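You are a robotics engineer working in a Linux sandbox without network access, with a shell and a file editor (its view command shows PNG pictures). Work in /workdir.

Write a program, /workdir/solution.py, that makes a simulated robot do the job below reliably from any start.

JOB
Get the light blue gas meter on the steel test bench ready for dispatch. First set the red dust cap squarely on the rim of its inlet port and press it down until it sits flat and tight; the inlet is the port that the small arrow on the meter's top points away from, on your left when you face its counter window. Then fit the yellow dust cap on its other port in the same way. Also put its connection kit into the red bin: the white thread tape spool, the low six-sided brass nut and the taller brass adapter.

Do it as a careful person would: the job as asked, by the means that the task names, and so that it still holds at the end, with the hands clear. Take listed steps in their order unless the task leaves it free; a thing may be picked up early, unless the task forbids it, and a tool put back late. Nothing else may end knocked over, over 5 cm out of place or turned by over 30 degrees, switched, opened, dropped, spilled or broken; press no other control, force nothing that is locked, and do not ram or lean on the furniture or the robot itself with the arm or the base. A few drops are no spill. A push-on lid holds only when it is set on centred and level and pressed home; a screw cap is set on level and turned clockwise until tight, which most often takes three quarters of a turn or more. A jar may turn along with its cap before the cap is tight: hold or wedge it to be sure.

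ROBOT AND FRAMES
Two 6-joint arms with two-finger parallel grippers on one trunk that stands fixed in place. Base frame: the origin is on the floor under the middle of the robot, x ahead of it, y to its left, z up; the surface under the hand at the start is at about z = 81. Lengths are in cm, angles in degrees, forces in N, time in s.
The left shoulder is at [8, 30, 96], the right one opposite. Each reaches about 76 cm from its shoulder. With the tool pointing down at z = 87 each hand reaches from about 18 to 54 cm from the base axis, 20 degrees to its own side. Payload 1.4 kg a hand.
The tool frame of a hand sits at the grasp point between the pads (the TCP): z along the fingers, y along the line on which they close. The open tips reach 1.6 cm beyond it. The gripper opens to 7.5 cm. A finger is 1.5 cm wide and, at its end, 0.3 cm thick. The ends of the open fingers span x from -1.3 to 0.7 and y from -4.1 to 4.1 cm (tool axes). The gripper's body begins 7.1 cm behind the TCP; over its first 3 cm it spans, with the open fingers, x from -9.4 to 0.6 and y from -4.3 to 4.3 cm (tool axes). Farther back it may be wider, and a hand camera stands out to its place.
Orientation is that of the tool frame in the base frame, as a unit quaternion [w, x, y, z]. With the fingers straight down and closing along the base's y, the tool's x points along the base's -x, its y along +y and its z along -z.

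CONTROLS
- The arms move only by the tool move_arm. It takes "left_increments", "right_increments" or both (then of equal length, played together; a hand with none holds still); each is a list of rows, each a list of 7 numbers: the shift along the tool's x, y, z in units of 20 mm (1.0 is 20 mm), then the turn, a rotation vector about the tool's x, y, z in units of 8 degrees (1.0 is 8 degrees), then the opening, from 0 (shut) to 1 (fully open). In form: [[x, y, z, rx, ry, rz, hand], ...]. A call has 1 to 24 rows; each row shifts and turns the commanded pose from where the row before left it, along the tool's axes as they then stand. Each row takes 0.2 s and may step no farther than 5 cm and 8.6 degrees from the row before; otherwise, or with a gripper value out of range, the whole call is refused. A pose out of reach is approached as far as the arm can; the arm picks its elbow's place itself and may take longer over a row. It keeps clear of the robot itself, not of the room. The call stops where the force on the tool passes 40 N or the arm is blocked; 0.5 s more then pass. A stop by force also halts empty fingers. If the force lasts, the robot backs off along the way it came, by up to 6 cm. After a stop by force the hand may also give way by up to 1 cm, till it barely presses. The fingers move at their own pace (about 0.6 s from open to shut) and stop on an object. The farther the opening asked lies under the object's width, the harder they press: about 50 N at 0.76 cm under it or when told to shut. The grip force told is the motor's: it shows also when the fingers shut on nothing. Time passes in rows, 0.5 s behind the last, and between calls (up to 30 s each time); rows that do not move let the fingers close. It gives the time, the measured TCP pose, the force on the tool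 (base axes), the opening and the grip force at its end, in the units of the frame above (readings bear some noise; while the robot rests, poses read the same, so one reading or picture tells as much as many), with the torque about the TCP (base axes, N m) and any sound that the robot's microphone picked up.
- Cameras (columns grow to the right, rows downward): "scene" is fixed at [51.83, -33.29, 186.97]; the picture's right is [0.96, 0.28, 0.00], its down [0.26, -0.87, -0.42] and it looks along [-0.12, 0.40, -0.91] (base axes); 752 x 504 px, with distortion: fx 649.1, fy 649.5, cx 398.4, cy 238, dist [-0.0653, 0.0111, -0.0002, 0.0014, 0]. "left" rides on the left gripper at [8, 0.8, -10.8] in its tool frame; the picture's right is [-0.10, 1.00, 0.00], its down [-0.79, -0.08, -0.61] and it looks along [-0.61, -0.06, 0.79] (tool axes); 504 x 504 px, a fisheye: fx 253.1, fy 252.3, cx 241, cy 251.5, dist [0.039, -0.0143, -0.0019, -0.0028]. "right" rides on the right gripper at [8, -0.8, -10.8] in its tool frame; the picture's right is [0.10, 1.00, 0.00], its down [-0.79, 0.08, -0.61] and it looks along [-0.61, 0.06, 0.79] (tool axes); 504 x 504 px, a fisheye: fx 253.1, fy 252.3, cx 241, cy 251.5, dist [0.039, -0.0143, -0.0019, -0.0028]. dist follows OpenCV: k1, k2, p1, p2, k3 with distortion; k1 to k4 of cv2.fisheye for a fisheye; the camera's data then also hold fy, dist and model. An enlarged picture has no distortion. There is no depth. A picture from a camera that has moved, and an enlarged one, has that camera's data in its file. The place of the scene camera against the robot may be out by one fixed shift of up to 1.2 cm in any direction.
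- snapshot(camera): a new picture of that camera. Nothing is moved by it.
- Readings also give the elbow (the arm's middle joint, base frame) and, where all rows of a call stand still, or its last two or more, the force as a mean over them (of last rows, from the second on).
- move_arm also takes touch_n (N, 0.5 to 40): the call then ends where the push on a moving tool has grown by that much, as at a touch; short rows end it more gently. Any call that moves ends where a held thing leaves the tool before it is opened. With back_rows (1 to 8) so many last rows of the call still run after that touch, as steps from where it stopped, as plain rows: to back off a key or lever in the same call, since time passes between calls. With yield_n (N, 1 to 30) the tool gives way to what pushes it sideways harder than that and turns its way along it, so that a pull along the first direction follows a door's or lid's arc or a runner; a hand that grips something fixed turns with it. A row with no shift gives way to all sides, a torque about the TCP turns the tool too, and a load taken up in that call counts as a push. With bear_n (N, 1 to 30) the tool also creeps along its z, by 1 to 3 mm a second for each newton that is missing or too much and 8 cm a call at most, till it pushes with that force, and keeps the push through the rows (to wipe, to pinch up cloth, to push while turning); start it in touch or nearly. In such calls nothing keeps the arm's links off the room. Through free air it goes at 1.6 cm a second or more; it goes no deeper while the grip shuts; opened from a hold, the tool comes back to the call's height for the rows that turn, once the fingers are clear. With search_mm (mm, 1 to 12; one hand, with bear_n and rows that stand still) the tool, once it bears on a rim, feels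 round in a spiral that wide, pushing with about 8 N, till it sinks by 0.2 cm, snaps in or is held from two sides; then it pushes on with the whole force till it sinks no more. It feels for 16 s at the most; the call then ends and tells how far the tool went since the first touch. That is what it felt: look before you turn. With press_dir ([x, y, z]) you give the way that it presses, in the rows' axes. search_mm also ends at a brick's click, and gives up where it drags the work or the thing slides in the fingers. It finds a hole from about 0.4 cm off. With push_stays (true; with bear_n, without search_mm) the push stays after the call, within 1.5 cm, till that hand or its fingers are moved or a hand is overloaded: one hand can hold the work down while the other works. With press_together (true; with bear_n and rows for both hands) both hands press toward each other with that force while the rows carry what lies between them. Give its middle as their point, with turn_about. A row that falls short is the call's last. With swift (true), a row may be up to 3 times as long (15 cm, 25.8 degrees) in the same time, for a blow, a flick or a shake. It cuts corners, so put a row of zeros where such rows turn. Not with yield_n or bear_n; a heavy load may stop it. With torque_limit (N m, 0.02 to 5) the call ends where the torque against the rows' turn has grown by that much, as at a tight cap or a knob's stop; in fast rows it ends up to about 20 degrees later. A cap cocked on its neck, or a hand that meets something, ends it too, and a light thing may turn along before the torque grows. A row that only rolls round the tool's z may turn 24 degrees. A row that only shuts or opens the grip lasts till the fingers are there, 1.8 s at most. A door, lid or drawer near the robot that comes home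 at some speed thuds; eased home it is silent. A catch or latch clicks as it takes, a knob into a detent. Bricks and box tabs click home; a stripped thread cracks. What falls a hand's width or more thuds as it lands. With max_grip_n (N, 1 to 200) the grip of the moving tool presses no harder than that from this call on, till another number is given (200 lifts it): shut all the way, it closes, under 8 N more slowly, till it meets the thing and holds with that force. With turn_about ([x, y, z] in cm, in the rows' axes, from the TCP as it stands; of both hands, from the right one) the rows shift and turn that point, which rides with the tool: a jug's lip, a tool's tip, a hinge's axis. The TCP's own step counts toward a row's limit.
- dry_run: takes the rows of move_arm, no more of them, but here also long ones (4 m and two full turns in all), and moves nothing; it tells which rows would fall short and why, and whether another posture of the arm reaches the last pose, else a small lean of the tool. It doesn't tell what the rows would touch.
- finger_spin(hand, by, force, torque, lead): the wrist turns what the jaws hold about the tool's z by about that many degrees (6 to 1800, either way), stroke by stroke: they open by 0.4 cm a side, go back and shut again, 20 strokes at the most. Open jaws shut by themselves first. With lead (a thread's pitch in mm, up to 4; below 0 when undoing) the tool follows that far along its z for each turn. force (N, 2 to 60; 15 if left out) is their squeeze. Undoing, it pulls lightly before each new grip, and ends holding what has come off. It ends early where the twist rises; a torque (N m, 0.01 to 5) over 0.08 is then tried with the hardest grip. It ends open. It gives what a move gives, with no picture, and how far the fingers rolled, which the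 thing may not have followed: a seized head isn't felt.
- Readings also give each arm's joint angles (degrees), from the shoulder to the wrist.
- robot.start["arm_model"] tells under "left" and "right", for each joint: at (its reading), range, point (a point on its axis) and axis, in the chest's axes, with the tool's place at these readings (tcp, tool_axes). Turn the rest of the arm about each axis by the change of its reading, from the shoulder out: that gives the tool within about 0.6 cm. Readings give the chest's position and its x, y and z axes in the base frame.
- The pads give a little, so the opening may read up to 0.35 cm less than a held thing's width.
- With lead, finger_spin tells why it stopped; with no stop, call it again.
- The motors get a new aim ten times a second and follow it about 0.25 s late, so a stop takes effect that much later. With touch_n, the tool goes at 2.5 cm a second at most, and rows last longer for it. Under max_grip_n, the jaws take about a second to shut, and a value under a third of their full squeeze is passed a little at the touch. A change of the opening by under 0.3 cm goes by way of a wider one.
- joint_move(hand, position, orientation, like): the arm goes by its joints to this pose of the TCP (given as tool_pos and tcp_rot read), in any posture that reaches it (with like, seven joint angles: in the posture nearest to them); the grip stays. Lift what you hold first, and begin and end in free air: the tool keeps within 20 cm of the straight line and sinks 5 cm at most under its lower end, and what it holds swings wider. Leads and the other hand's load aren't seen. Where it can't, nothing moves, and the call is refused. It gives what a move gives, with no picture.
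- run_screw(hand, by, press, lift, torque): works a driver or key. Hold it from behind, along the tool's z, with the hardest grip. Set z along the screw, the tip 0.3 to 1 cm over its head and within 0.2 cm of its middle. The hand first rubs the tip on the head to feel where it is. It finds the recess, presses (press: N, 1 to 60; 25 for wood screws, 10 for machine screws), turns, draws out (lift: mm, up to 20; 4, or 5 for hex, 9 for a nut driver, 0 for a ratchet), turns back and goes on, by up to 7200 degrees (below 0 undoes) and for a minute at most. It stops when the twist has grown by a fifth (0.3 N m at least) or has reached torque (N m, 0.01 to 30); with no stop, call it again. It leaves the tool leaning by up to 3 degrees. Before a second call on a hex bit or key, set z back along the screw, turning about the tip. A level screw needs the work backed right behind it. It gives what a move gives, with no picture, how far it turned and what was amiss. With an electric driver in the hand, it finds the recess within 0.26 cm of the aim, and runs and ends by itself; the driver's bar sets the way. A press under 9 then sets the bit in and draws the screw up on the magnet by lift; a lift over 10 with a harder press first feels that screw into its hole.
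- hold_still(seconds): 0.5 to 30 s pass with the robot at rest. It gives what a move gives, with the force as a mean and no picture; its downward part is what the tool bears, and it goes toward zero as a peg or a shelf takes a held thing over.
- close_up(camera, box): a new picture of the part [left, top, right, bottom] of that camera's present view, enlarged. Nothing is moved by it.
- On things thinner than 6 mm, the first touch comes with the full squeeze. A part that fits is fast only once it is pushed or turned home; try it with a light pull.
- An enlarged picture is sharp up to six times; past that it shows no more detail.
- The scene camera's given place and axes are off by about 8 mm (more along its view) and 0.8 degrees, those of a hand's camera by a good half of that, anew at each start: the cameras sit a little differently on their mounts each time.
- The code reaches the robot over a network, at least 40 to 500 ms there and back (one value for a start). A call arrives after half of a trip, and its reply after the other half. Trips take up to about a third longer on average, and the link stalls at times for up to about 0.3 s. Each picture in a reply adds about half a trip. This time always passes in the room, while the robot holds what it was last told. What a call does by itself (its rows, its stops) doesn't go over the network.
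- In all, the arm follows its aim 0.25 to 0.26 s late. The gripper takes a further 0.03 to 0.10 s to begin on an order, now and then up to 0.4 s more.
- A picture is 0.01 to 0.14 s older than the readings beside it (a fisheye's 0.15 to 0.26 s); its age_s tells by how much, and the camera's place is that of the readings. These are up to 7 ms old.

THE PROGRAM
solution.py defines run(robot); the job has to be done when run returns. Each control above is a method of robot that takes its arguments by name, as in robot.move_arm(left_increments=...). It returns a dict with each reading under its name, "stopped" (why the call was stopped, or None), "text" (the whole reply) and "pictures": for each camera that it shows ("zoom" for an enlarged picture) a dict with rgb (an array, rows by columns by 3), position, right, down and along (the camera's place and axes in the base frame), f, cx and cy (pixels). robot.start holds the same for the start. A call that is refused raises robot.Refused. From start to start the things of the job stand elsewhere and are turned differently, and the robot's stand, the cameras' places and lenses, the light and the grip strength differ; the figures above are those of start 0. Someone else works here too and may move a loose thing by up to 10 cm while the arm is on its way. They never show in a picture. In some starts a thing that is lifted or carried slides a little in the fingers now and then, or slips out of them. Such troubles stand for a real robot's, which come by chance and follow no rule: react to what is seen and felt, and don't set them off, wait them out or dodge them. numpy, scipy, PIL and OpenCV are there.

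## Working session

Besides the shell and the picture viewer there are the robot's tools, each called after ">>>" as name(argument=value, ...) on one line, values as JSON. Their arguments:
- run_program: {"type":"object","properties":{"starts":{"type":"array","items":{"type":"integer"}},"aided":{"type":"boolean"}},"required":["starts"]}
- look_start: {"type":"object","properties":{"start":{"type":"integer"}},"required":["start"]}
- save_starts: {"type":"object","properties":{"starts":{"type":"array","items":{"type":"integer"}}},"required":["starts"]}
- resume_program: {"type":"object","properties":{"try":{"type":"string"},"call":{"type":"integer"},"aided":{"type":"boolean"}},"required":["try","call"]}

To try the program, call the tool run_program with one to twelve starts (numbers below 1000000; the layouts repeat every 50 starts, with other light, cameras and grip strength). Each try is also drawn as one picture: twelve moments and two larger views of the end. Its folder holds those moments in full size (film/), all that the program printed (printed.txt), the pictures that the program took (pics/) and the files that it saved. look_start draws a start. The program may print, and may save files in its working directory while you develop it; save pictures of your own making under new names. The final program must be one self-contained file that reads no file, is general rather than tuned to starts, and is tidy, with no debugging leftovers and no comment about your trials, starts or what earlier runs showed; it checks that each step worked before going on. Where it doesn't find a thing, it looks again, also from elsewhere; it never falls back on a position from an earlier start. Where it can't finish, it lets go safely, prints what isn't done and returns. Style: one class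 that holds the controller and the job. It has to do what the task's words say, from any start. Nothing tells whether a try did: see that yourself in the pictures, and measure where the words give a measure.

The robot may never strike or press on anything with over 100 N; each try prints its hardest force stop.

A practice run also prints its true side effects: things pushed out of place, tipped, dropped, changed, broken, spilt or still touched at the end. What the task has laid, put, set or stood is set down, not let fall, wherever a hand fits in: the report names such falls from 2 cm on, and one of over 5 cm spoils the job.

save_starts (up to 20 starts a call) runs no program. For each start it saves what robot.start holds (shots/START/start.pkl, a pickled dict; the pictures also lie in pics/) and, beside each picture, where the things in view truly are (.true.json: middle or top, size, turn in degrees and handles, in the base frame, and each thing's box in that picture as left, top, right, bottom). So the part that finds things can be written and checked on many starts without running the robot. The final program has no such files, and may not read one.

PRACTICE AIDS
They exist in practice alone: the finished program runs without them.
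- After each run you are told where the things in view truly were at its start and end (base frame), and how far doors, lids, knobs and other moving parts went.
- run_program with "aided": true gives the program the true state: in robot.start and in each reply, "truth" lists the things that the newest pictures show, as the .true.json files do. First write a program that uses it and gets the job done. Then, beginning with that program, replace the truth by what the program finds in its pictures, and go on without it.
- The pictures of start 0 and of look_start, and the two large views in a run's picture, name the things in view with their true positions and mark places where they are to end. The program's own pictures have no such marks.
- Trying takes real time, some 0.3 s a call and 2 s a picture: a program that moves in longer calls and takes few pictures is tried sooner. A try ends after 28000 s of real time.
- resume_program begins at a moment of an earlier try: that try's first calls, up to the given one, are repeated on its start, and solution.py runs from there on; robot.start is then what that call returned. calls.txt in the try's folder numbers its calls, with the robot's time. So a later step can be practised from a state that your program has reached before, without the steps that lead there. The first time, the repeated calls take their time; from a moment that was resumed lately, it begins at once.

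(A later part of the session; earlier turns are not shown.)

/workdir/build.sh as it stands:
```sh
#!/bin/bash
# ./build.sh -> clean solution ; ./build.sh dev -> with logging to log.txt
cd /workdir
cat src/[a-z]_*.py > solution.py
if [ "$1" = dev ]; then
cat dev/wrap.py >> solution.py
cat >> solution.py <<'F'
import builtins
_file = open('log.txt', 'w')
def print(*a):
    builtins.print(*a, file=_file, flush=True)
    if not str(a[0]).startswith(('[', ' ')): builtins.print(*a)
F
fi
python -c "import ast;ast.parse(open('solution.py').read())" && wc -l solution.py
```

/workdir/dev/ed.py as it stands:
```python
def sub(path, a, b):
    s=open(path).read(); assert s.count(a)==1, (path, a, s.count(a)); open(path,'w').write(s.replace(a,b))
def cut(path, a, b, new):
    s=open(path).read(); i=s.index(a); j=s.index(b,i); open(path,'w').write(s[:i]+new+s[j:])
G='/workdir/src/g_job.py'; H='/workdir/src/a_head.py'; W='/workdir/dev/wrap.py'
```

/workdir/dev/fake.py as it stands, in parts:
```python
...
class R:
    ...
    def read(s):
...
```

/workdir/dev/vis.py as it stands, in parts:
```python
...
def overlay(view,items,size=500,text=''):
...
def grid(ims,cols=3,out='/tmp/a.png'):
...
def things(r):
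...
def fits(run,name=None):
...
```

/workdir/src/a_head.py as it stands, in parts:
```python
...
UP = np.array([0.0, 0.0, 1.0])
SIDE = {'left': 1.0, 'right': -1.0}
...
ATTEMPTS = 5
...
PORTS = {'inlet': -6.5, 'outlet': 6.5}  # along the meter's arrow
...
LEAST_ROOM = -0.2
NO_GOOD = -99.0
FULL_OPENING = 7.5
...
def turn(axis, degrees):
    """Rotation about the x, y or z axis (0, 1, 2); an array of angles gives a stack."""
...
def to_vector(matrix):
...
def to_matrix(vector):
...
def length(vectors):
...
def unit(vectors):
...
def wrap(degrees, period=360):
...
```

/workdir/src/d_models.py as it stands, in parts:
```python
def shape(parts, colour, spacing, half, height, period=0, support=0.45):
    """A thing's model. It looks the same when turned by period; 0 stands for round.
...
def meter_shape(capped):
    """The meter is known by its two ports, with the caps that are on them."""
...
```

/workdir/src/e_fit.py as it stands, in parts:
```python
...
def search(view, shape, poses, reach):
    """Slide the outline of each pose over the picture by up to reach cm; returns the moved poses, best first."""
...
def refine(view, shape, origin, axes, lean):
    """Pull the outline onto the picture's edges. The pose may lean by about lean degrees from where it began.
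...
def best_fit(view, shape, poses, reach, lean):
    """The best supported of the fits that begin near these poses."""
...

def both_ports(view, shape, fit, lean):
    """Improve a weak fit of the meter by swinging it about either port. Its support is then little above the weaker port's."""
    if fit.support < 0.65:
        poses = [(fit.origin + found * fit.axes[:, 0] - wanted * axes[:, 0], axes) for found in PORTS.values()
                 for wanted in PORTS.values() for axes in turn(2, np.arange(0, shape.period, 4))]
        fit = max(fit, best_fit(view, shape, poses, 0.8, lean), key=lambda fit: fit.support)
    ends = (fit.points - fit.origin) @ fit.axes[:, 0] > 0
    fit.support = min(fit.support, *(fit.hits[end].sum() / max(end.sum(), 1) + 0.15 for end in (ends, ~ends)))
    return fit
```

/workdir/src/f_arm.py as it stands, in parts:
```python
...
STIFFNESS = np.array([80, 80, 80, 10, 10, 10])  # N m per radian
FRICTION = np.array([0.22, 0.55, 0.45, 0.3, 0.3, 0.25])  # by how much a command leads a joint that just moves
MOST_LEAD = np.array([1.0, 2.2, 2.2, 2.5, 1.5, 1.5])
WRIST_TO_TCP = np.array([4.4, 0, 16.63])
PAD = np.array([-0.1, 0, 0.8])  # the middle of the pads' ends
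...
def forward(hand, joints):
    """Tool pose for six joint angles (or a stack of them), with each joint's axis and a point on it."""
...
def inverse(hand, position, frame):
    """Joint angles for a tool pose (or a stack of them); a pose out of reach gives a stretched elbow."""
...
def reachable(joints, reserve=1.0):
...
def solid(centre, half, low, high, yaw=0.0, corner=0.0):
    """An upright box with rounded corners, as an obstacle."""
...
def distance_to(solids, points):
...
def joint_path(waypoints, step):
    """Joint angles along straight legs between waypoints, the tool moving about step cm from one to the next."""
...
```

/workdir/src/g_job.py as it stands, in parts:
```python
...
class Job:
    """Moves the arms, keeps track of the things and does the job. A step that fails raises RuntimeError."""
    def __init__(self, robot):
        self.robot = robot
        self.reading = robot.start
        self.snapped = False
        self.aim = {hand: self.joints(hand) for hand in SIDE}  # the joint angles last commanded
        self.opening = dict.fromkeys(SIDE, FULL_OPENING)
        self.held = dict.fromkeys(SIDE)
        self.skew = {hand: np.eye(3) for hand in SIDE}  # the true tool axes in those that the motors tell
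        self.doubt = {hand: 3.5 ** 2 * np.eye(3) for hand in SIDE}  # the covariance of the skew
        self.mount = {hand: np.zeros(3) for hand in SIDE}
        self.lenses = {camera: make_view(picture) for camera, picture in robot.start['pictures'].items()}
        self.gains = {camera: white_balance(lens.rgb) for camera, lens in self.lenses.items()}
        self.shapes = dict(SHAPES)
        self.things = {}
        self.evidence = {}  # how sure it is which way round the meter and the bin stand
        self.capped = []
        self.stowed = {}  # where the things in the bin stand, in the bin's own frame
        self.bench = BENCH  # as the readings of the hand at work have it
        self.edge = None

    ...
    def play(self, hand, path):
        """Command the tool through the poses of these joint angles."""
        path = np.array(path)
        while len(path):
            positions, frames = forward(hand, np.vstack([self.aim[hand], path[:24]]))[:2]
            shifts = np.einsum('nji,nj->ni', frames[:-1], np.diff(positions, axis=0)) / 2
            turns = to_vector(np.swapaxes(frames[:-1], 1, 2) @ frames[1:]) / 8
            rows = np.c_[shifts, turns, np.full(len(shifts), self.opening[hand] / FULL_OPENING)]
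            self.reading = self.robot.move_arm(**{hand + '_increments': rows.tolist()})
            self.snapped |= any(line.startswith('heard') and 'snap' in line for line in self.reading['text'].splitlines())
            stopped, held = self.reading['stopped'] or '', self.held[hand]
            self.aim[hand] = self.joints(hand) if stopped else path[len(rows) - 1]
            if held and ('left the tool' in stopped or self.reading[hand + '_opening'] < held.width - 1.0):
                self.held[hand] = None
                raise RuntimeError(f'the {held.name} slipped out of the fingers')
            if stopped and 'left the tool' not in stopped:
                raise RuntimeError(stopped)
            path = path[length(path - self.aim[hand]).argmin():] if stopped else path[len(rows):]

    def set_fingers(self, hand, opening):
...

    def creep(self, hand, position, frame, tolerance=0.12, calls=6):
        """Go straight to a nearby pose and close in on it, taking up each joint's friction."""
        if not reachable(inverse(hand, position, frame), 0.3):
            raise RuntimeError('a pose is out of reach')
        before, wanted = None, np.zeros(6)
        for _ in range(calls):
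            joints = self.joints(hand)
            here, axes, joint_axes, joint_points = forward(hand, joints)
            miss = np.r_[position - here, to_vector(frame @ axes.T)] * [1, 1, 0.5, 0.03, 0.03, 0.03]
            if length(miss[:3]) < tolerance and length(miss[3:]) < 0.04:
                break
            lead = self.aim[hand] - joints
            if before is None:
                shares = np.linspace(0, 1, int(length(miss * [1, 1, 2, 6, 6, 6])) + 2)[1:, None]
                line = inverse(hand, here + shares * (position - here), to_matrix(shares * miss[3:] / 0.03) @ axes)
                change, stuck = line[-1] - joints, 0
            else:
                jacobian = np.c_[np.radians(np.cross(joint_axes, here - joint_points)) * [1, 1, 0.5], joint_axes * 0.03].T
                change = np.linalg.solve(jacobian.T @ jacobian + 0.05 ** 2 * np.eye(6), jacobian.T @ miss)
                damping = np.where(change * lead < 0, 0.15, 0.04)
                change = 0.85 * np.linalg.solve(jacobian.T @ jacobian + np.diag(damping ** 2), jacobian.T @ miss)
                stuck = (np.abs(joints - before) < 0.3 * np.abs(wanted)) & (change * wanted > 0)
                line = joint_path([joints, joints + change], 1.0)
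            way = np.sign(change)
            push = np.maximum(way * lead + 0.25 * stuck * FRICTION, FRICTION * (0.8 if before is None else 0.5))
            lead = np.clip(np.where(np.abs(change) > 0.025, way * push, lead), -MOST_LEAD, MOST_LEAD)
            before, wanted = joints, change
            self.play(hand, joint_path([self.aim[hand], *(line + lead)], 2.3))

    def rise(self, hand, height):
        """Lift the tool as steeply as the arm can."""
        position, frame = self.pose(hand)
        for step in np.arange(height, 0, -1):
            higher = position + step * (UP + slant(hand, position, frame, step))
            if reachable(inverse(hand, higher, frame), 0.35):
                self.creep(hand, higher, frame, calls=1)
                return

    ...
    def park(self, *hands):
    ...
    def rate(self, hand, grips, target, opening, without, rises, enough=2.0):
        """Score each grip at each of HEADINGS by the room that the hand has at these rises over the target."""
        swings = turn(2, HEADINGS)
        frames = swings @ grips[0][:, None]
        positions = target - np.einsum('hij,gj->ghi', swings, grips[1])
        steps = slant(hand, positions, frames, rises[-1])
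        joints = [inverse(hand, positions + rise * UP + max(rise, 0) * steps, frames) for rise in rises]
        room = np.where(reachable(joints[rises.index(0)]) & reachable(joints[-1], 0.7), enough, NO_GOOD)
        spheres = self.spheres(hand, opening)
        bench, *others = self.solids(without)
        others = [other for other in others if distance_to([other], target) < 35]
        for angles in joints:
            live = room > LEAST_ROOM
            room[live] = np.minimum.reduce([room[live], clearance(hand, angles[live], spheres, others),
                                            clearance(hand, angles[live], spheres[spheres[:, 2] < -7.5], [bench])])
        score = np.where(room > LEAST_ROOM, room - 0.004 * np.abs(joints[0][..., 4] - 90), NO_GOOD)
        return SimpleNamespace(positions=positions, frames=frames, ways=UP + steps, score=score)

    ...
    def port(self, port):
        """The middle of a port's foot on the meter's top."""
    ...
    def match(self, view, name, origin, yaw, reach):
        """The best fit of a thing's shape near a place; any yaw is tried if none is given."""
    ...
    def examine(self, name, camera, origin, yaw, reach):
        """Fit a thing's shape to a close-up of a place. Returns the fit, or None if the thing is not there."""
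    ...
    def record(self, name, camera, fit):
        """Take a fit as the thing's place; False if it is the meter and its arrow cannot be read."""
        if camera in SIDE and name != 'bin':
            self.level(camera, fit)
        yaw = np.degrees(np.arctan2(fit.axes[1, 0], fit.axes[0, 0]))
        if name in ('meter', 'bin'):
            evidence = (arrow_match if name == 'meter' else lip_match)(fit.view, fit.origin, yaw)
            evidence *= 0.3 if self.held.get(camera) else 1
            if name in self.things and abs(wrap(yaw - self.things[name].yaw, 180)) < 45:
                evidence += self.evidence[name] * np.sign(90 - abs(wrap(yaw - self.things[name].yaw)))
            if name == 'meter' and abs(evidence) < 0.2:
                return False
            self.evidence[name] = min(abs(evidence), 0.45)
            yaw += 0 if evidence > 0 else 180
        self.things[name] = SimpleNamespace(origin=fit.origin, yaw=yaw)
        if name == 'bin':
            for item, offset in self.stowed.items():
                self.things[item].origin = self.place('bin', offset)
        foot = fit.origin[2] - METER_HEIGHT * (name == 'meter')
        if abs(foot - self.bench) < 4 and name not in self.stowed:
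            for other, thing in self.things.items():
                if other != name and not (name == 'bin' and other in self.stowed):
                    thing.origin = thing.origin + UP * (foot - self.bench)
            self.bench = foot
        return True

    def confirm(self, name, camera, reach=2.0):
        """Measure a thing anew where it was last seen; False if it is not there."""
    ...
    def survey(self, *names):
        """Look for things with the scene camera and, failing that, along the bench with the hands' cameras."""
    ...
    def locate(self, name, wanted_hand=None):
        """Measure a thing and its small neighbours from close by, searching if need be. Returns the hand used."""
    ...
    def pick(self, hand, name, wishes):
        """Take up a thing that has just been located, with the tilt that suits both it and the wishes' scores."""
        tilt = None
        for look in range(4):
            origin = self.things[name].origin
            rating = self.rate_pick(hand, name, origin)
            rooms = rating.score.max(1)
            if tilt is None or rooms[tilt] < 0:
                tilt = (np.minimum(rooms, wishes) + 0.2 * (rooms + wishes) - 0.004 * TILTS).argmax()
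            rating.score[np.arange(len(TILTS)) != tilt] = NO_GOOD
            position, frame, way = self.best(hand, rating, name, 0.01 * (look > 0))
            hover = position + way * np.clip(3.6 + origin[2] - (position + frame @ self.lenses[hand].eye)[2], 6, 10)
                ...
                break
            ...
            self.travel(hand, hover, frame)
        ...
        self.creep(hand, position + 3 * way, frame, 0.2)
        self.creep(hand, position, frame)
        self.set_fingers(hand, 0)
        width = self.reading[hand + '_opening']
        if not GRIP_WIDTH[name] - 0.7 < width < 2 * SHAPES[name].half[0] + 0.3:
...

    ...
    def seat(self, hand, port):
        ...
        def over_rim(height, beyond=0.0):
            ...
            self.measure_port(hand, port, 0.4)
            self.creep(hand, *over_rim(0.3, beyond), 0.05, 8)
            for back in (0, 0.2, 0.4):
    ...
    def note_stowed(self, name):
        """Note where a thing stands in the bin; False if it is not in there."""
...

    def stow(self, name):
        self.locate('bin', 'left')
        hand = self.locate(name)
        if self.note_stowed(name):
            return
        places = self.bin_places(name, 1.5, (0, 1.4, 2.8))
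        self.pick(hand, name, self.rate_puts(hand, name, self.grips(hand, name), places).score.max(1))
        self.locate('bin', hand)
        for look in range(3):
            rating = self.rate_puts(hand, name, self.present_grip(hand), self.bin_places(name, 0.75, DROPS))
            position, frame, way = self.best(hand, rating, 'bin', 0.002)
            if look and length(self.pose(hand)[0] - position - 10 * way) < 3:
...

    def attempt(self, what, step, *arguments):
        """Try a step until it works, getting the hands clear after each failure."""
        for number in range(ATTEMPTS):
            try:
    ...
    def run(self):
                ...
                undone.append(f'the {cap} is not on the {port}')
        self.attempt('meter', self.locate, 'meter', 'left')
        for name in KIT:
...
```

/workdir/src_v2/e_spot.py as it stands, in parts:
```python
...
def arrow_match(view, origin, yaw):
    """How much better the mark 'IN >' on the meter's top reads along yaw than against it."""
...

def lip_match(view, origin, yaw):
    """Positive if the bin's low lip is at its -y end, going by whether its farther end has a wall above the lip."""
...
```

```bash
cd /workdir; cat > /tmp/e.py <<'E'
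exec(open('/workdir/dev/ed.py').read())
A='/workdir/src/f_arm.py'; FIT='/workdir/src/e_fit.py'
cut(A,"FRICTION =","WRIST_TO_TCP",'''FRICTION = np.array([0.16, 0.6, 0.2, 0.14, 0.22, 0.2])  # by how much a command leads a joint that just moves
MOST_LEAD = np.array([1.0, 2.0, 2.6, 2.5, 1.5, 1.5])  # beyond that, against something that the hand touches
''')
sub(G,"""        self.opening = dict.fromkeys(SIDE, FULL_OPENING)
""","""        self.slack = {hand: np.zeros(6) for hand in SIDE}  # the part of the command that friction has taken up
        self.sag = {hand: np.zeros(6) for hand in SIDE}  # by how much more the joints trail it in free air
        self.opening = dict.fromkeys(SIDE, FULL_OPENING)
""")
sub(G,"""            positions, frames = forward(hand, np.vstack([self.aim[hand], path[:24]]))[:2]
""","""            piece = np.vstack([self.aim[hand], path[:24]])
            for step in np.diff(piece, axis=0):
                self.slack[hand] = np.clip(self.slack[hand] + step, -FRICTION, FRICTION)
            positions, frames = forward(hand, piece)[:2]
""")
sub(G,"""            self.aim[hand] = self.joints(hand)
            raise RuntimeError('the arm did not arrive')
""","""            self.aim[hand] = self.joints(hand)
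            raise RuntimeError('the arm did not arrive')
        self.sag[hand] = self.aim[hand] - self.slack[hand] - self.joints(hand)
""")
cut(G,"    def creep(","    def rise(",'''    def creep(self, hand, position, frame, tolerance=0.12, calls=6):
        """Go straight to a nearby pose and close in on it, taking up each joint's friction. Returns the miss."""
        if not reachable(inverse(hand, position, frame), 0.3):
            raise RuntimeError('a pose is out of reach')
        before, wanted, sag = None, None, self.sag[hand]
        for call in range(calls + 1):
            joints = self.joints(hand)
            here, axes, joint_axes, joint_points = forward(hand, joints)
            miss = np.r_[position - here, to_vector(frame @ axes.T)] * [1, 1, 0.5, 0.03, 0.03, 0.03]
            if call:
                sag = self.sag[hand] + np.clip(self.aim[hand] - self.slack[hand] - joints - self.sag[hand],
                                               -MOST_LEAD, MOST_LEAD)
                self.sag[hand] = sag if length(position - here) < 0.25 else self.sag[hand]
            if call == calls or (length(miss[:3]) < tolerance and length(miss[3:]) < 0.04):
                return length(miss[:3])
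            if call:
                jacobian = np.c_[np.radians(np.cross(joint_axes, here - joint_points)) * [1, 1, 0.5], joint_axes * 0.03].T
                change = np.linalg.solve(jacobian.T @ jacobian + 0.05 ** 2 * np.eye(6), jacobian.T @ miss)
                damping = np.where(change * self.slack[hand] < 0, 0.04 + 0.25 * FRICTION, 0.04)
                change = 0.85 * np.linalg.solve(jacobian.T @ jacobian + np.diag(damping ** 2), jacobian.T @ miss)
                stuck = (np.abs(joints - before) < 0.3 * np.abs(wanted)) & (change * wanted > 0)
                line = joint_path([joints, joints + change], 1.0)
            else:
                shares = np.linspace(0, 1, int(length(miss * [1, 1, 2, 6, 6, 6])) + 2)[1:, None]
                line = inverse(hand, here + shares * (position - here), to_matrix(shares * miss[3:] / 0.03) @ axes)
                change, stuck = line[-1] - joints, 0
            slack = np.where(np.abs(change) > 0.03, np.sign(change) * FRICTION * (1 + 0.25 * stuck), self.slack[hand])
            before, wanted = joints, change
            self.play(hand, joint_path([self.aim[hand], *(line + sag + slack)], 2.3))

''')
sub(G,"""        room = np.where(reachable(joints[rises.index(0)]) & reachable(joints[-1], 0.7), enough, NO_GOOD)
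""","""        at_target = joints[rises.index(0)]
        room = np.where(reachable(at_target, 0.7) & reachable(joints[-1], 0.6), enough, NO_GOOD)
""")
sub(G,"""        score = np.where(room > LEAST_ROOM, room - 0.004 * np.abs(joints[0][..., 4] - 90), NO_GOOD)
""","""        strain = 0.004 * np.abs(at_target[..., 4] - 90) + 1.5 * ~reachable(at_target)
        score = np.where(room > LEAST_ROOM, room - strain, NO_GOOD)
""")
sub(G,"""        self.creep(hand, position, frame)
        self.set_fingers(hand, 0)
""","""        if self.creep(hand, position, frame) > 0.45:
            raise RuntimeError(f'the hand does not get to the {name}')
        self.set_fingers(hand, 0)
""")
sub(G,"self.creep(hand, *over_rim(0.3, beyond), 0.05, 8)","self.creep(hand, *over_rim(0.3, beyond), 0.06, 8)")
sub(G,"""            evidence *= 0.3 if self.held.get(camera) else 1
""","""            evidence *= 0 if name == 'meter' and arrow_hidden(fit) else 0.3 if self.held.get(camera) else 1
""")
sub('/workdir/src/e_spot.py',"def lip_match(",'''def arrow_hidden(fit):
    """Whether a port of the fitted meter stands between the camera and the mark on its top."""
    eye = (fit.view.eye - fit.origin) @ fit.axes
    marks = np.array([[-1.8, 0, 0], [1.8, 0, 0]])
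    rays = marks + unit(eye - marks) * np.arange(0, 12, 0.3)[:, None, None]
    return distance_to([solid((x, 0), (2.2, 2.2), 0, 3.9, corner=2.2) for x in PORTS.values()], rays).min() < 0.2


def lip_match(''')
cut(FIT,"def both_ports(","    ends = (fit.points",'''def both_ports(view, shape, fit, lean):
    """Improve a weak fit of the meter by swinging it about either port, then by rolling it about the line of sight.

    Its support is then little above the weaker port's.
    """
    if 0.22 < fit.support < 0.65:
        poses = [(fit.origin + found * fit.axes[:, 0] - wanted * axes[:, 0], axes) for found in PORTS.values()
                 for wanted in PORTS.values() for axes in turn(2, np.arange(0, shape.period, 4))]
        fit = max(fit, best_fit(view, shape, poses, 0.8, lean), key=lambda fit: fit.support)
    if 0.3 < fit.support < 0.7 and lean > 1:
        ray = fit.origin - view.eye
        poses = [(view.eye + ray * r, to_matrix(unit(ray) * roll) @ turn(2, yaw) @ fit.axes)
                 for r in (0.93, 1, 1.07) for roll in (-6, -3, 0, 3, 6) for yaw in (-10, -5, 0, 5, 10)]
        fit = max(fit, best_fit(view, shape, poses, 2.0, lean), key=lambda fit: fit.support)
''')
sub(G,"""    def stow(self, name):
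        self.locate('bin', 'left')
        hand = self.locate(name)
        if self.note_stowed(name):
            return
""","""    def check_stowed(self, hand, name):
        \"\"\"Look for a thing that was let go in the bin. Where the walls hide it, it must not show anywhere else.\"\"\"
        self.locate('bin', hand)
        if not self.confirm(name, hand):
            self.park(hand)
            if not self.examine(name, 'scene', self.things[name].origin, None, 3.0):
                self.survey(name)
        if not self.note_stowed(name):
            raise RuntimeError(f'the {name} is not in the bin')

    def stow(self, name):
        self.locate('bin', 'left')
        if name not in self.things:
            self.survey(name)
        if name in self.things and self.note_stowed(name):
            return
        hand = self.locate(name)
        if self.note_stowed(name):
            return
""")
sub(G,"""        self.note_stowed(name)
        self.locate('bin', hand)
        if not self.confirm(name, hand):
            self.locate(name, hand)
        if not self.note_stowed(name):
            raise RuntimeError(f'the {name} is not in the bin')

    # ---""","""        self.note_stowed(name)
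        self.check_stowed(hand, name)

    # ---""")
sub(G,"""    def attempt(self, what, step, *arguments):
        \"\"\"Try a step until it works, getting the hands clear after each failure.\"\"\"
        for number in range(ATTEMPTS):""","""    def attempt(self, what, step, *arguments, times=ATTEMPTS):
        \"\"\"Try a step until it works, getting the hands clear after each failure.\"\"\"
        for number in range(times):""")
sub(G,"self.attempt('meter', self.locate, 'meter', 'left')","self.attempt('meter', self.locate, 'meter', 'left', times=1)")
E
python /tmp/e.py; cat > /tmp/t.py <<'E'
exec(open('/workdir/dev/vis.py').read())
import time
src=open('/workdir/src/g_job.py').read(); exec(src)
g=np.random.default_rng(0)
for run in sorted(glob.glob('/workdir/runs/01[678]_start*')):
    run=run.split('/')[-1]; out=[]
    F=[e for e in fits(run,'meter') if e['view'].eye[2]<150 and e['reach']==4.0 and not e['view'].fisheye]
    for e in [F[0]]+[e for e in F if len(e['capped'])==2][:1]:
        v=e['view']; J=Job.__new__(Job); J.shapes={'meter':meter_shape(e['capped'])}
        o,a=e['guess']; yaw=np.degrees(np.arctan2(a[1,0],a[0,0])); ty=min((t for t in e['truth'] if t['name']=='gas meter'),key=lambda t:t['centre'][0])['yaw']
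        for k in range(2):
            w=SimpleNamespace(**vars(v))
            if k: w.axes=to_matrix(g.normal(0,1.8,3))@v.axes
            t=time.time(); f=J.match(w,'meter',o,yaw,4.0); f.view=w; y=np.degrees(np.arctan2(f.axes[1,0],f.axes[0,0]))
            out.append(f"{f.support:.2f}/{wrap(y-ty):.0f}/{time.time()-t:.0f}s"+(f" arrow {arrow_match(w,f.origin,y):.2f}{'H' if arrow_hidden(f) else ''}" if k==0 else ''))
    print(run,*out,sep=' | ',flush=True)
E
OMP_NUM_THREADS=1 python /tmp/t.py
```

```text
016_start0 | 0.78/-2/1s arrow 0.21H | 0.78/-1/1s | 0.81/0/3s arrow 0.45 | 0.81/1/3s
016_start1 | 0.76/1/1s arrow 0.53 | 0.74/-1/1s | 0.72/-2/10s arrow 0.57 | 0.72/-2/10s
016_start2 | 0.75/-1/1s arrow 0.16H | 0.73/-3/3s | 0.77/-2/3s arrow 0.29 | 0.74/-2/3s
017_start3 | 0.41/-50/5s arrow -0.08 | 0.47/-43/5s
017_start4 | 0.81/-5/1s arrow 0.56 | 0.83/-6/1s | 0.83/-3/2s arrow 0.21H | 0.82/-4/2s
017_start5 | 0.85/-1/1s arrow 0.50 | 0.82/1/1s | 0.76/-3/2s arrow 0.47 | 0.76/-3/2s
017_start6 | 0.77/0/1s arrow 0.49 | 0.77/1/1s | 0.74/1/2s arrow -0.14H | 0.70/3/13s
017_start7 | 0.83/3/1s arrow 0.47 | 0.84/6/1s | 0.70/-2/7s arrow 0.57 | 0.70/-1/6s
017_start8 | 0.73/2/1s arrow 0.60 | 0.71/6/1s | 0.84/2/3s arrow 0.39 | 0.83/3/3s
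018_start10 | 0.80/1/1s arrow 0.42 | 0.79/3/1s | 0.51/174/13s arrow 0.24 | 0.25/-112/14s
018_start11 | 0.71/-1/1s arrow 0.49 | 0.75/-3/1s | 0.78/-0/2s arrow 0.55 | 0.76/3/2s
018_start12 | 0.77/2/1s arrow 0.08H | 0.76/1/1s | 0.71/0/6s arrow 0.53 | 0.74/3/6s
018_start13 | 0.79/-3/3s arrow 0.47 | 0.80/-2/4s | 0.81/1/2s arrow -0.16H | 0.81/5/2s
018_start14 | 0.76/3/4s arrow 0.43H | 0.75/4/5s | 0.81/3/2s arrow 0.51 | 0.82/4/2s
018_start15 | 0.73/-1/1s arrow -0.17H | 0.54/-87/4s | 0.70/2/6s arrow 0.49 | 0.68/-178/12s
018_start3 | 0.74/-1/3s arrow 0.59 | 0.75/2/3s | 0.84/-2/2s arrow 0.11H | 0.82/-3/2s
018_start9 | 0.73/-179/3s arrow -0.43 | 0.74/-177/3s | 0.81/-4/2s arrow 0.50 | 0.81/-6/2s
```

```bash
cd /workdir; cat > /tmp/t.py <<'E'
exec(open('/workdir/dev/vis.py').read())
src=open('/workdir/src/g_job.py').read(); exec(src)
e=fits('018_start10','meter'); e=[x for x in e if x['i']==36][0]; v=e['view']; sh=meter_shape(e['capped'])
J=Job.__new__(Job); J.shapes={'meter':sh}; o,a=e['guess']; print(o,e['origin'],v.eye)
f=J.match(v,'meter',o,-92,4.0); print(f.origin,f.axes,f.support,f.hits.mean())
g=np.random.default_rng(0); res=[]
ray=f.origin-v.eye
for k in range(25):
    poses=[(v.eye+ray*g.uniform(.85,1.15),to_matrix(g.normal(0,[4,4,8]))@turn(2,-92)) for _ in range(8)]
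    r=refine(v,sh,*search(v,sh,poses,3)[0],4); res.append(r)
res.sort(key=lambda r:-r.support)
for r in res[:5]: print(r.support,r.origin,np.degrees(np.arctan2(r.axes[1,0],r.axes[0,0])),np.degrees(np.cross(r.axes[:,2],UP)))
grid([overlay(v,[(sh,r.origin,r.axes)],900) for r in (f,res[0])],2)
E
OMP_NUM_THREADS=1 python /tmp/t.py
```

```text
[ 65.13 -10.14 105.7 ] [ 66.15 -11.99 107.88] [ 42.8    5.66 117.31]
[ 71.47  -8.36 108.25] [[-0.87 -0.5   0.01]
 [ 0.5  -0.87  0.04]
 [-0.01  0.04  1.  ]] 0.2917474381268248 0.44921228798577495
0.23592370493707512 [ 74.77 -12.57 104.81] -103.04634131438807 [-3.16 -9.88  0.  ]
0.20520906545123047 [ 72.17 -11.95 105.39] -92.89654033350048 [-3.12 -8.95  0.  ]
0.19535017379891279 [ 75.16 -11.13 106.73] -93.25529612579143 [ 1.07  2.21 -0.  ]
0.1878315251351129 [ 73.66 -13.13 107.19] -96.84883967756357 [ 0.55 -2.01  0.  ]
0.18256807915397516 [ 74.29 -10.79 107.34] -91.99123488400804 [ 5.42  3.97 -0.  ]
```

```bash
cd /workdir; cat > /tmp/t.py <<'E'
exec(open('/workdir/dev/vis.py').read())
e=fits('018_start10','meter'); e=[x for x in e if x['i']==36][0]; v=e['view']; sh=meter_shape(e['capped'])
g=np.random.default_rng(0); res=[]
ray=e['origin']-v.eye
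for k in range(20):
    poses=[(v.eye+ray*g.uniform(.85,1.15),to_matrix(g.normal(0,[4,4,8]))@turn(2,-92)) for _ in range(8)]
    r=refine(v,sh,*search(v,sh,poses,3)[0],4); res.append(r)
res.sort(key=lambda r:-r.support)
for r in res[:5]: print(r.support,r.origin,np.degrees(np.arctan2(r.axes[1,0],r.axes[0,0])),np.degrees(np.cross(r.axes[:,2],UP)))
grid([overlay(v,[(sh,r.origin,r.axes)],900) for r in res[:2]],2)
E
OMP_NUM_THREADS=1 python /tmp/t.py
```

```text
0.7496001906244141 [ 66.07 -11.99 108.4 ] -95.19877035522032 [ 4.15  4.46 -0.  ]
0.7458160854469515 [ 66.02 -11.96 108.42] -94.95630929287087 [ 4.04  4.56 -0.  ]
0.7309490622064345 [ 66.04 -12.   108.39] -95.24636925056362 [ 4.04  3.27 -0.  ]
0.6916307391100064 [ 66.28 -12.06 108.37] -94.47315513424704 [ 4.04  5.05 -0.  ]
0.6341968588367299 [ 66.25 -12.01 108.37] -93.42131723743287 [ 3.71  4.5  -0.  ]
```

```bash
cd /workdir; cat > /tmp/e.py <<'E'
exec(open('/workdir/dev/ed.py').read())
FIT='/workdir/src/e_fit.py'
s=open(FIT).read(); s=s[:s.index("def both_ports(")]+'''def both_ports(view, shape, fit, lean):
    """Improve a weak fit of the meter by rolling it about the line of sight and by swinging it about either port.

    Its support is then little above the weaker port's.
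    """

    def judged(fit):
        ends = (fit.points - fit.origin) @ fit.axes[:, 0] > 0
        fit.support = min(fit.support, *(fit.hits[end].sum() / max(end.sum(), 1) + 0.15 for end in (ends, ~ends)))
        return fit

    def rolled(fit):
        ray = fit.origin - view.eye
        return [(view.eye + ray * r, to_matrix(unit(ray) * roll) @ turn(2, yaw) @ fit.axes)
                for r in (0.93, 1, 1.07) for roll in (-6, -3, 0, 3, 6) for yaw in (-10, -5, 0, 5, 10)], 2.0

    def swung(fit):
        return [(fit.origin + found * fit.axes[:, 0] - wanted * axes[:, 0], axes) for found in PORTS.values()
                for wanted in PORTS.values() for axes in turn(2, np.arange(0, shape.period, 4))], 0.8

    fits = [judged(fit)]
    for vary in (rolled, swung, rolled) if lean > 1 else (swung,):
        if fits[-1].hits.mean() > 0.22 and max(fit.support for fit in fits) < 0.67:
            start = fits[0] if vary is swung else fits[-1]
            fits.append(judged(best_fit(view, shape, *vary(start), lean)))
    return max(fits, key=lambda fit: fit.support)
'''
open(FIT,'w').write(s)
E
python /tmp/e.py; cat > /tmp/t.py <<'E'
exec(open('/workdir/dev/vis.py').read())
import time
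src=open('/workdir/src/g_job.py').read(); exec(src)
g=np.random.default_rng(int(sys.argv[1]))
for run in sorted(glob.glob('/workdir/runs/01[678]_start*'))[int(sys.argv[1])::2]:
    run=run.split('/')[-1]; out=[]
    F=[e for e in fits(run,'meter') if e['view'].eye[2]<150 and e['reach']==4.0 and not e['view'].fisheye]
    for e in [F[0]]+[e for e in F if len(e['capped'])==2][:1]:
        v=e['view']; J=Job.__new__(Job); J.shapes={'meter':meter_shape(e['capped'])}
        o,a=e['guess']; yaw=np.degrees(np.arctan2(a[1,0],a[0,0])); ty=min((t for t in e['truth'] if t['name']=='gas meter'),key=lambda t:t['centre'][0])['yaw']
        for k in range(3):
            w=SimpleNamespace(**vars(v))
            if k: w.axes=to_matrix(g.normal(0,2,3))@v.axes
            t=time.time(); f=J.match(w,'meter',o,yaw,4.0); f.view=w; y=np.degrees(np.arctan2(f.axes[1,0],f.axes[0,0]))
            out.append(f"{f.support:.2f}/{wrap(y-ty,180):.0f}/{time.time()-t:.0f}s")
    print(run,*out,sep=' | ',flush=True)
E
export OMP_NUM_THREADS=1; python /tmp/t.py 0 > /tmp/o0 & python /tmp/t.py 1 > /tmp/o1; wait; cat /tmp/o0 /tmp/o1
```

```text
016_start0 | 0.78/-2/1s | 0.76/-1/1s | 0.77/-1/1s | 0.81/0/3s | 0.46/-7/18s | 0.82/-0/3s
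016_start2 | 0.75/-1/1s | 0.65/-3/6s | 0.76/-1/1s | 0.77/-2/3s | 0.77/-2/2s | 0.76/-1/2s
017_start4 | 0.81/-5/1s | 0.82/-7/1s | 0.83/-4/1s | 0.83/-3/2s | 0.83/-3/2s | 0.83/-2/2s
017_start6 | 0.77/0/1s | 0.76/2/1s | 0.79/3/2s | 0.74/1/3s | 0.70/2/3s | 0.72/6/3s
017_start8 | 0.73/2/1s | 0.70/2/1s | 0.71/4/1s | 0.84/2/3s | 0.84/3/7s | 0.85/0/6s
018_start11 | 0.71/-1/1s | 0.75/3/1s | 0.71/-1/1s | 0.78/-0/2s | 0.77/1/6s | 0.77/1/2s
018_start13 | 0.82/-3/2s | 0.80/1/2s | 0.83/-1/2s | 0.81/1/3s | 0.73/2/6s | 0.81/-1/3s
018_start15 | 0.73/-1/1s | 0.74/1/1s | 0.53/79/6s | 0.70/2/6s | 0.69/1/7s | 0.67/3/6s
018_start9 | 0.79/1/2s | 0.76/-2/2s | 0.75/3/2s | 0.81/-4/3s | 0.80/-2/3s | 0.82/-2/3s
016_start1 | 0.76/1/1s | 0.76/1/1s | 0.76/2/1s | 0.69/-2/6s | 0.71/-2/6s | 0.70/-2/6s
017_start3 | 0.69/-1/2s | 0.44/69/6s | 0.71/-1/2s
017_start5 | 0.85/-1/1s | 0.84/0/1s | 0.82/2/1s | 0.76/-3/2s | 0.71/-2/6s | 0.76/-3/2s
017_start7 | 0.83/3/1s | 0.71/-1/1s | 0.79/3/1s | 0.69/-1/3s | 0.69/-1/7s | 0.68/-3/3s
018_start10 | 0.80/1/1s | 0.82/1/1s | 0.79/0/1s | 0.72/-3/6s | 0.73/-2/2s | 0.73/-4/6s
018_start12 | 0.77/2/1s | 0.75/4/3s | 0.74/1/2s | 0.70/-1/3s | 0.69/-3/3s | 0.67/-1/3s
018_start14 | 0.76/3/2s | 0.50/1/6s | 0.50/52/6s | 0.81/3/3s | 0.81/4/3s | 0.82/-1/3s
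018_start3 | 0.75/-1/2s | 0.75/1/2s | 0.44/-17/6s | 0.84/-2/3s | 0.84/-3/3s | 0.83/-1/3s
```

```bash
cd /workdir; grep -h "meter scene" runs/01[678]_start*/log.txt | awk '{for(i=1;i<=NF;i++) if($i=="sup") s=$(i+1); print s, $0}' | grep -E "err \[ ?-?[01]\.[0-9]* +-?[01]\.[0-9]* " | awk '{print $1}' | sort | uniq -c | tr '\n' ' '; ./build.sh dev; (OMP_NUM_THREADS=1 python dev/fake.py 0 0 1 2 3 4 5 6 7 8 9 > /tmp/o0 2>&1 & OMP_NUM_THREADS=1 python dev/fake.py 0 10 11 12 13 14 15 16 17 18 19 > /tmp/o1 2>&1; wait; cat /tmp/o0 /tmp/o1 | grep -v "^The meter" | cut -c1-330)
```

```text
      1 0.60       1 0.62       1 0.64       1 0.65       1 0.66       2 0.70       1 0.73       1 0.75       1 0.78       1 0.82       3 0.84       1 0.85       2 0.86       1 0.88       1 0.89       1 0.90       7 0.91       6 0.92       3 0.93 1493 solution.py
0 17s | red r pick t38h45=1.9 put t37h30=2.0 | yel r pick t57h-5=2.0 put t57h50=1.9 | tap l pick t32h-25=2.0 put t32h-0=0.9 [ 1.5 -1.5 -0. ] | nut l pick t35h-15=1.9 put t35h-10=0.4 [ 1.5 -1.5  1.5] | ada l pick t25h5=2.0 put t25h10=0.6 [-1.5  3.   0.7]
1 15s | red r pick t48h50=1.7 put t47h25=2.0 | yel r pick t63h-5=2.0 put t62h30=2.0 | tap l pick t32h-5=2.0 put t32h-0=0.9 [ 1.5 -1.5 -0. ] | nut l pick t30h25=2.0 put t30h-0=0.4 [ 1.5 -1.5  1.5] | ada l pick t32h-15=0.9 put t33h-0=0.4 [-1.5  3.   1.4]
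2 17s | red r pick t10h35=2.0 put t10h-35=2.1 | red r pick t85h-25=1.3 put t85h50=1.3 | yel r pick t52h-5=2.0 put t52h30=2.0 | tap l pick t35h-30=1.5 put t35h-5=0.9 [ 1.5 -1.5 -0. ] | nut l pick t32h-5=2.0 put t32h-5=0.4 [ 1.5 -1.5  1.5] | ada l pick t32h20=2.0 put t32h0=0.4 [-1.5  3.   1.4]
3 16s | red r pick t52h45=1.2 put t52h25=2.0 | yel r pick t40h5=2.0 put t40h35=2.0 | tap l pick t32h10=2.0 put t32h0=0.9 [ 1.5 -1.5 -0. ] | nut l pick t32h-25=1.9 put t32h-5=0.4 [ 1.5 -1.5  1.5] | ada l pick t28h25=2.0 put t27h5=0.5 [-1.5  3.  -0. ]
4 13s | red r pick t52h45=1.1 put t52h25=2.0 | yel r pick t57h-10=2.0 put t57h10=2.0 | tap l pick t40h-20=2.0 put t40h-10=0.5 [-1.5 -1.5  1.4] | nut l pick t40h-5=1.9 put t40h-10=0.4 [-1.5 -1.5  1.5] | ada l pick t43h5=2.0 put t42h-25=0.2 [-0.7  3.7 -0. ]
5 15s | red r pick t57h40=0.6 put t57h25=2.0 | yel r pick t50h-5=2.0 put t50h15=2.0 | tap l pick t32h-25=2.0 put t32h-10=0.9 [ 1.5 -1.5 -0. ] | nut l pick t32h-10=1.9 put t32h-15=0.4 [ 1.5 -1.5  1.5] | ada l pick t35h-20=0.8 put t35h-10=0.3 [-1.5  3.   1.4]
6 16s | red r pick t10h35=2.0 put t10h-10=2.2 | red r pick t63h15=1.9 put t62h20=2.0 | yel r pick t48h-5=2.0 put t48h30=2.0 | tap l pick t35h-10=2.0 put t35h5=1.0 [-1.5 -1.5 -0. ] | nut l pick t30h-0=2.0 put t30h-0=0.4 [-1.5 -1.5  1.5] | ada l pick t30h25=2.0 put t30h-5=0.5 [1.5 3.  1.4]
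7 14s | red r pick t57h40=0.6 put t57h25=2.0 | yel r pick t50h-5=2.0 put t50h15=2.0 | tap l pick t38h-25=1.9 put t37h-0=0.7 [ 1.5 -1.5 -0. ] | nut l pick t38h15=1.9 put t37h-5=0.4 [ 1.5 -1.5  1.5] | ada l pick t38h10=2.0 put t37h20=0.2 [-0.   3.8 -0. ]
8 16s | red r pick t35h90=1.9 put t35h15=2.0 | yel r pick t38h-10=2.0 put t37h30=2.0 | tap l pick t32h-20=2.0 put t32h-0=0.9 [ 1.5 -1.5 -0. ] | nut l pick t40h-55=0.4 put t40h-5=0.4 [ 1.5 -1.5  1.5] | ada l pick t28h5=2.0 put t27h5=0.5 [-1.5  3.  -0. ]
9 16s | red r pick t65h-50=0.6 put t65h30=1.3 | yel r pick t48h-5=2.0 put t47h30=2.0 | tap l pick t38h-45=0.8 put t37h-0=0.8 [-1.5 -1.5 -0. ] | nut l pick t30h-5=1.9 put t30h-0=0.4 [-1.5 -1.5  1.5] | ada l pick t30h25=2.0 put t30h-5=0.5 [1.5 3.  0.7]
10 17s | red r pick t20h60=1.9 put t20h-10=2.2 | red r pick t68h15=1.9 put t67h15=2.0 | yel r pick t60h-5=2.0 put t60h15=2.0 | tap l pick t35h10=1.2 put t35h5=0.9 [-1.5 -1.5 -0. ] | nut l pick t40h-0=0.7 put t40h-5=0.4 [-1.5 -1.5  1.5] | ada l pick t32h-0=2.0 put t32h-0=0.3 [1.5 3.  0.7]
11 14s | red r pick t55h45=0.8 put t55h25=2.0 | yel r pick t55h-10=2.0 put t55h10=2.0 | tap l pick t38h-10=2.0 put t37h-0=0.8 [ 1.5 -1.5 -0. ] | nut l pick t38h25=1.9 put t37h-10=0.4 [ 1.5 -1.5  1.5] | ada l pick t38h15=2.0 put t37h-0=0.2 [-1.5  3.   1.4]
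12 16s | red r pick t55h45=0.8 put t55h10=1.9 | yel r pick t38h-5=2.0 put t37h20=2.0 | tap l pick t32h-10=2.0 put t32h0=0.9 [ 1.5 -1.5 -0. ] | nut l pick t35h-10=1.9 put t35h-10=0.4 [ 1.5 -1.5  1.5] | ada l pick t28h15=2.0 put t27h5=0.5 [-1.5  3.  -0. ]
13 18s | red r pick t10h35=2.0 put t10h-5=2.1 | red r pick t65h-0=1.9 put t65h30=2.0 | yel r pick t48h5=2.0 put t47h35=2.0 | tap l pick t35h-30=1.2 put t35h-5=0.9 [ 1.5 -1.5 -0. ] | nut l pick t32h25=1.9 put t32h-5=0.4 [ 1.5 -1.5  1.5] | ada l pick t25h25=2.0 put t25h10=0.6 [-1.5  3.  -0. ]
14 17s | red r pick t35h55=1.9 put t35h25=2.0 | yel r pick t52h-5=2.0 put t52h20=2.0 | tap l pick t32h-0=2.0 put t32h10=0.9 [-1.5 -1.5 -0. ] | nut l pick t30h-60=1.9 put t30h10=0.4 [-1.5 -1.5  1.5] | ada l pick t25h20=2.0 put t25h-0=0.6 [1.5 3.  0.7]
15 18s | red r pick t10h35=2.0 put t10h-15=2.2 | red r pick t68h15=1.9 put t67h65=1.8 | yel r pick t40h-5=2.0 put t40h35=2.0 | tap l pick t32h-10=2.0 put t32h-0=0.9 [ 1.5 -1.5 -0. ] | nut l pick t32h-45=1.9 put t32h-5=0.4 [ 1.5 -1.5  1.5] | ada l pick t23h25=2.0 put t22h10=0.7 [-1.5  3.  -0. ]
16 16s | red r pick t38h75=1.9 put t37h30=2.0 | yel r pick t48h-5=2.0 put t47h20=2.0 | tap l pick t40h-65=0.1 put t40h-0=0.5 [ 1.5 -1.5 -0. ] | nut l pick t35h-20=1.9 put t35h-10=0.4 [ 1.5 -1.5  1.5] | ada l pick t25h10=2.0 put t25h10=0.6 [-1.5  3.   0.7]
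17 17s | red r pick t40h50=1.9 put t40h25=2.0 | yel r pick t68h-5=2.0 put t67h-0=1.9 | tap l pick t35h-5=1.7 put t35h-5=0.9 [ 1.5 -1.5 -0. ] | nut l pick t35h-30=1.9 put t35h-10=0.4 [ 1.5 -1.5  1.5] | ada l pick t25h15=2.0 put t25h10=0.6 [-1.5  3.   0.7]
18 15s | red r pick t48h80=1.4 put t47h-15=2.2 | red r pick t55h-40=1.6 put t55h20=1.8 | yel r pick t38h-10=2.0 put t37h15=2.0 | tap l pick t40h-25=2.0 put t40h-10=0.2 [ 1.5 -1.5 -0. ] | nut l pick t43h-55=1.8 put t42h-5=0.3 [ 1.5 -1.5  1.5] | ada l pick t40h-10=2.0 put t40h10=0.1 [-0.   3.8 -0. ]
19 16s | red r pick t43h50=1.9 put t42h30=2.0 | yel r pick t78h15=1.9 put t77h-10=1.8 | tap l pick t32h15=2.0 put t32h-0=0.9 [ 1.5 -1.5 -0. ] | nut l pick t40h-30=0.7 put t40h-0=0.4 [ 1.5 -1.5  1.5] | ada l pick t32h35=2.0 put t32h0=0.4 [-1.5  3.   1.4]
```

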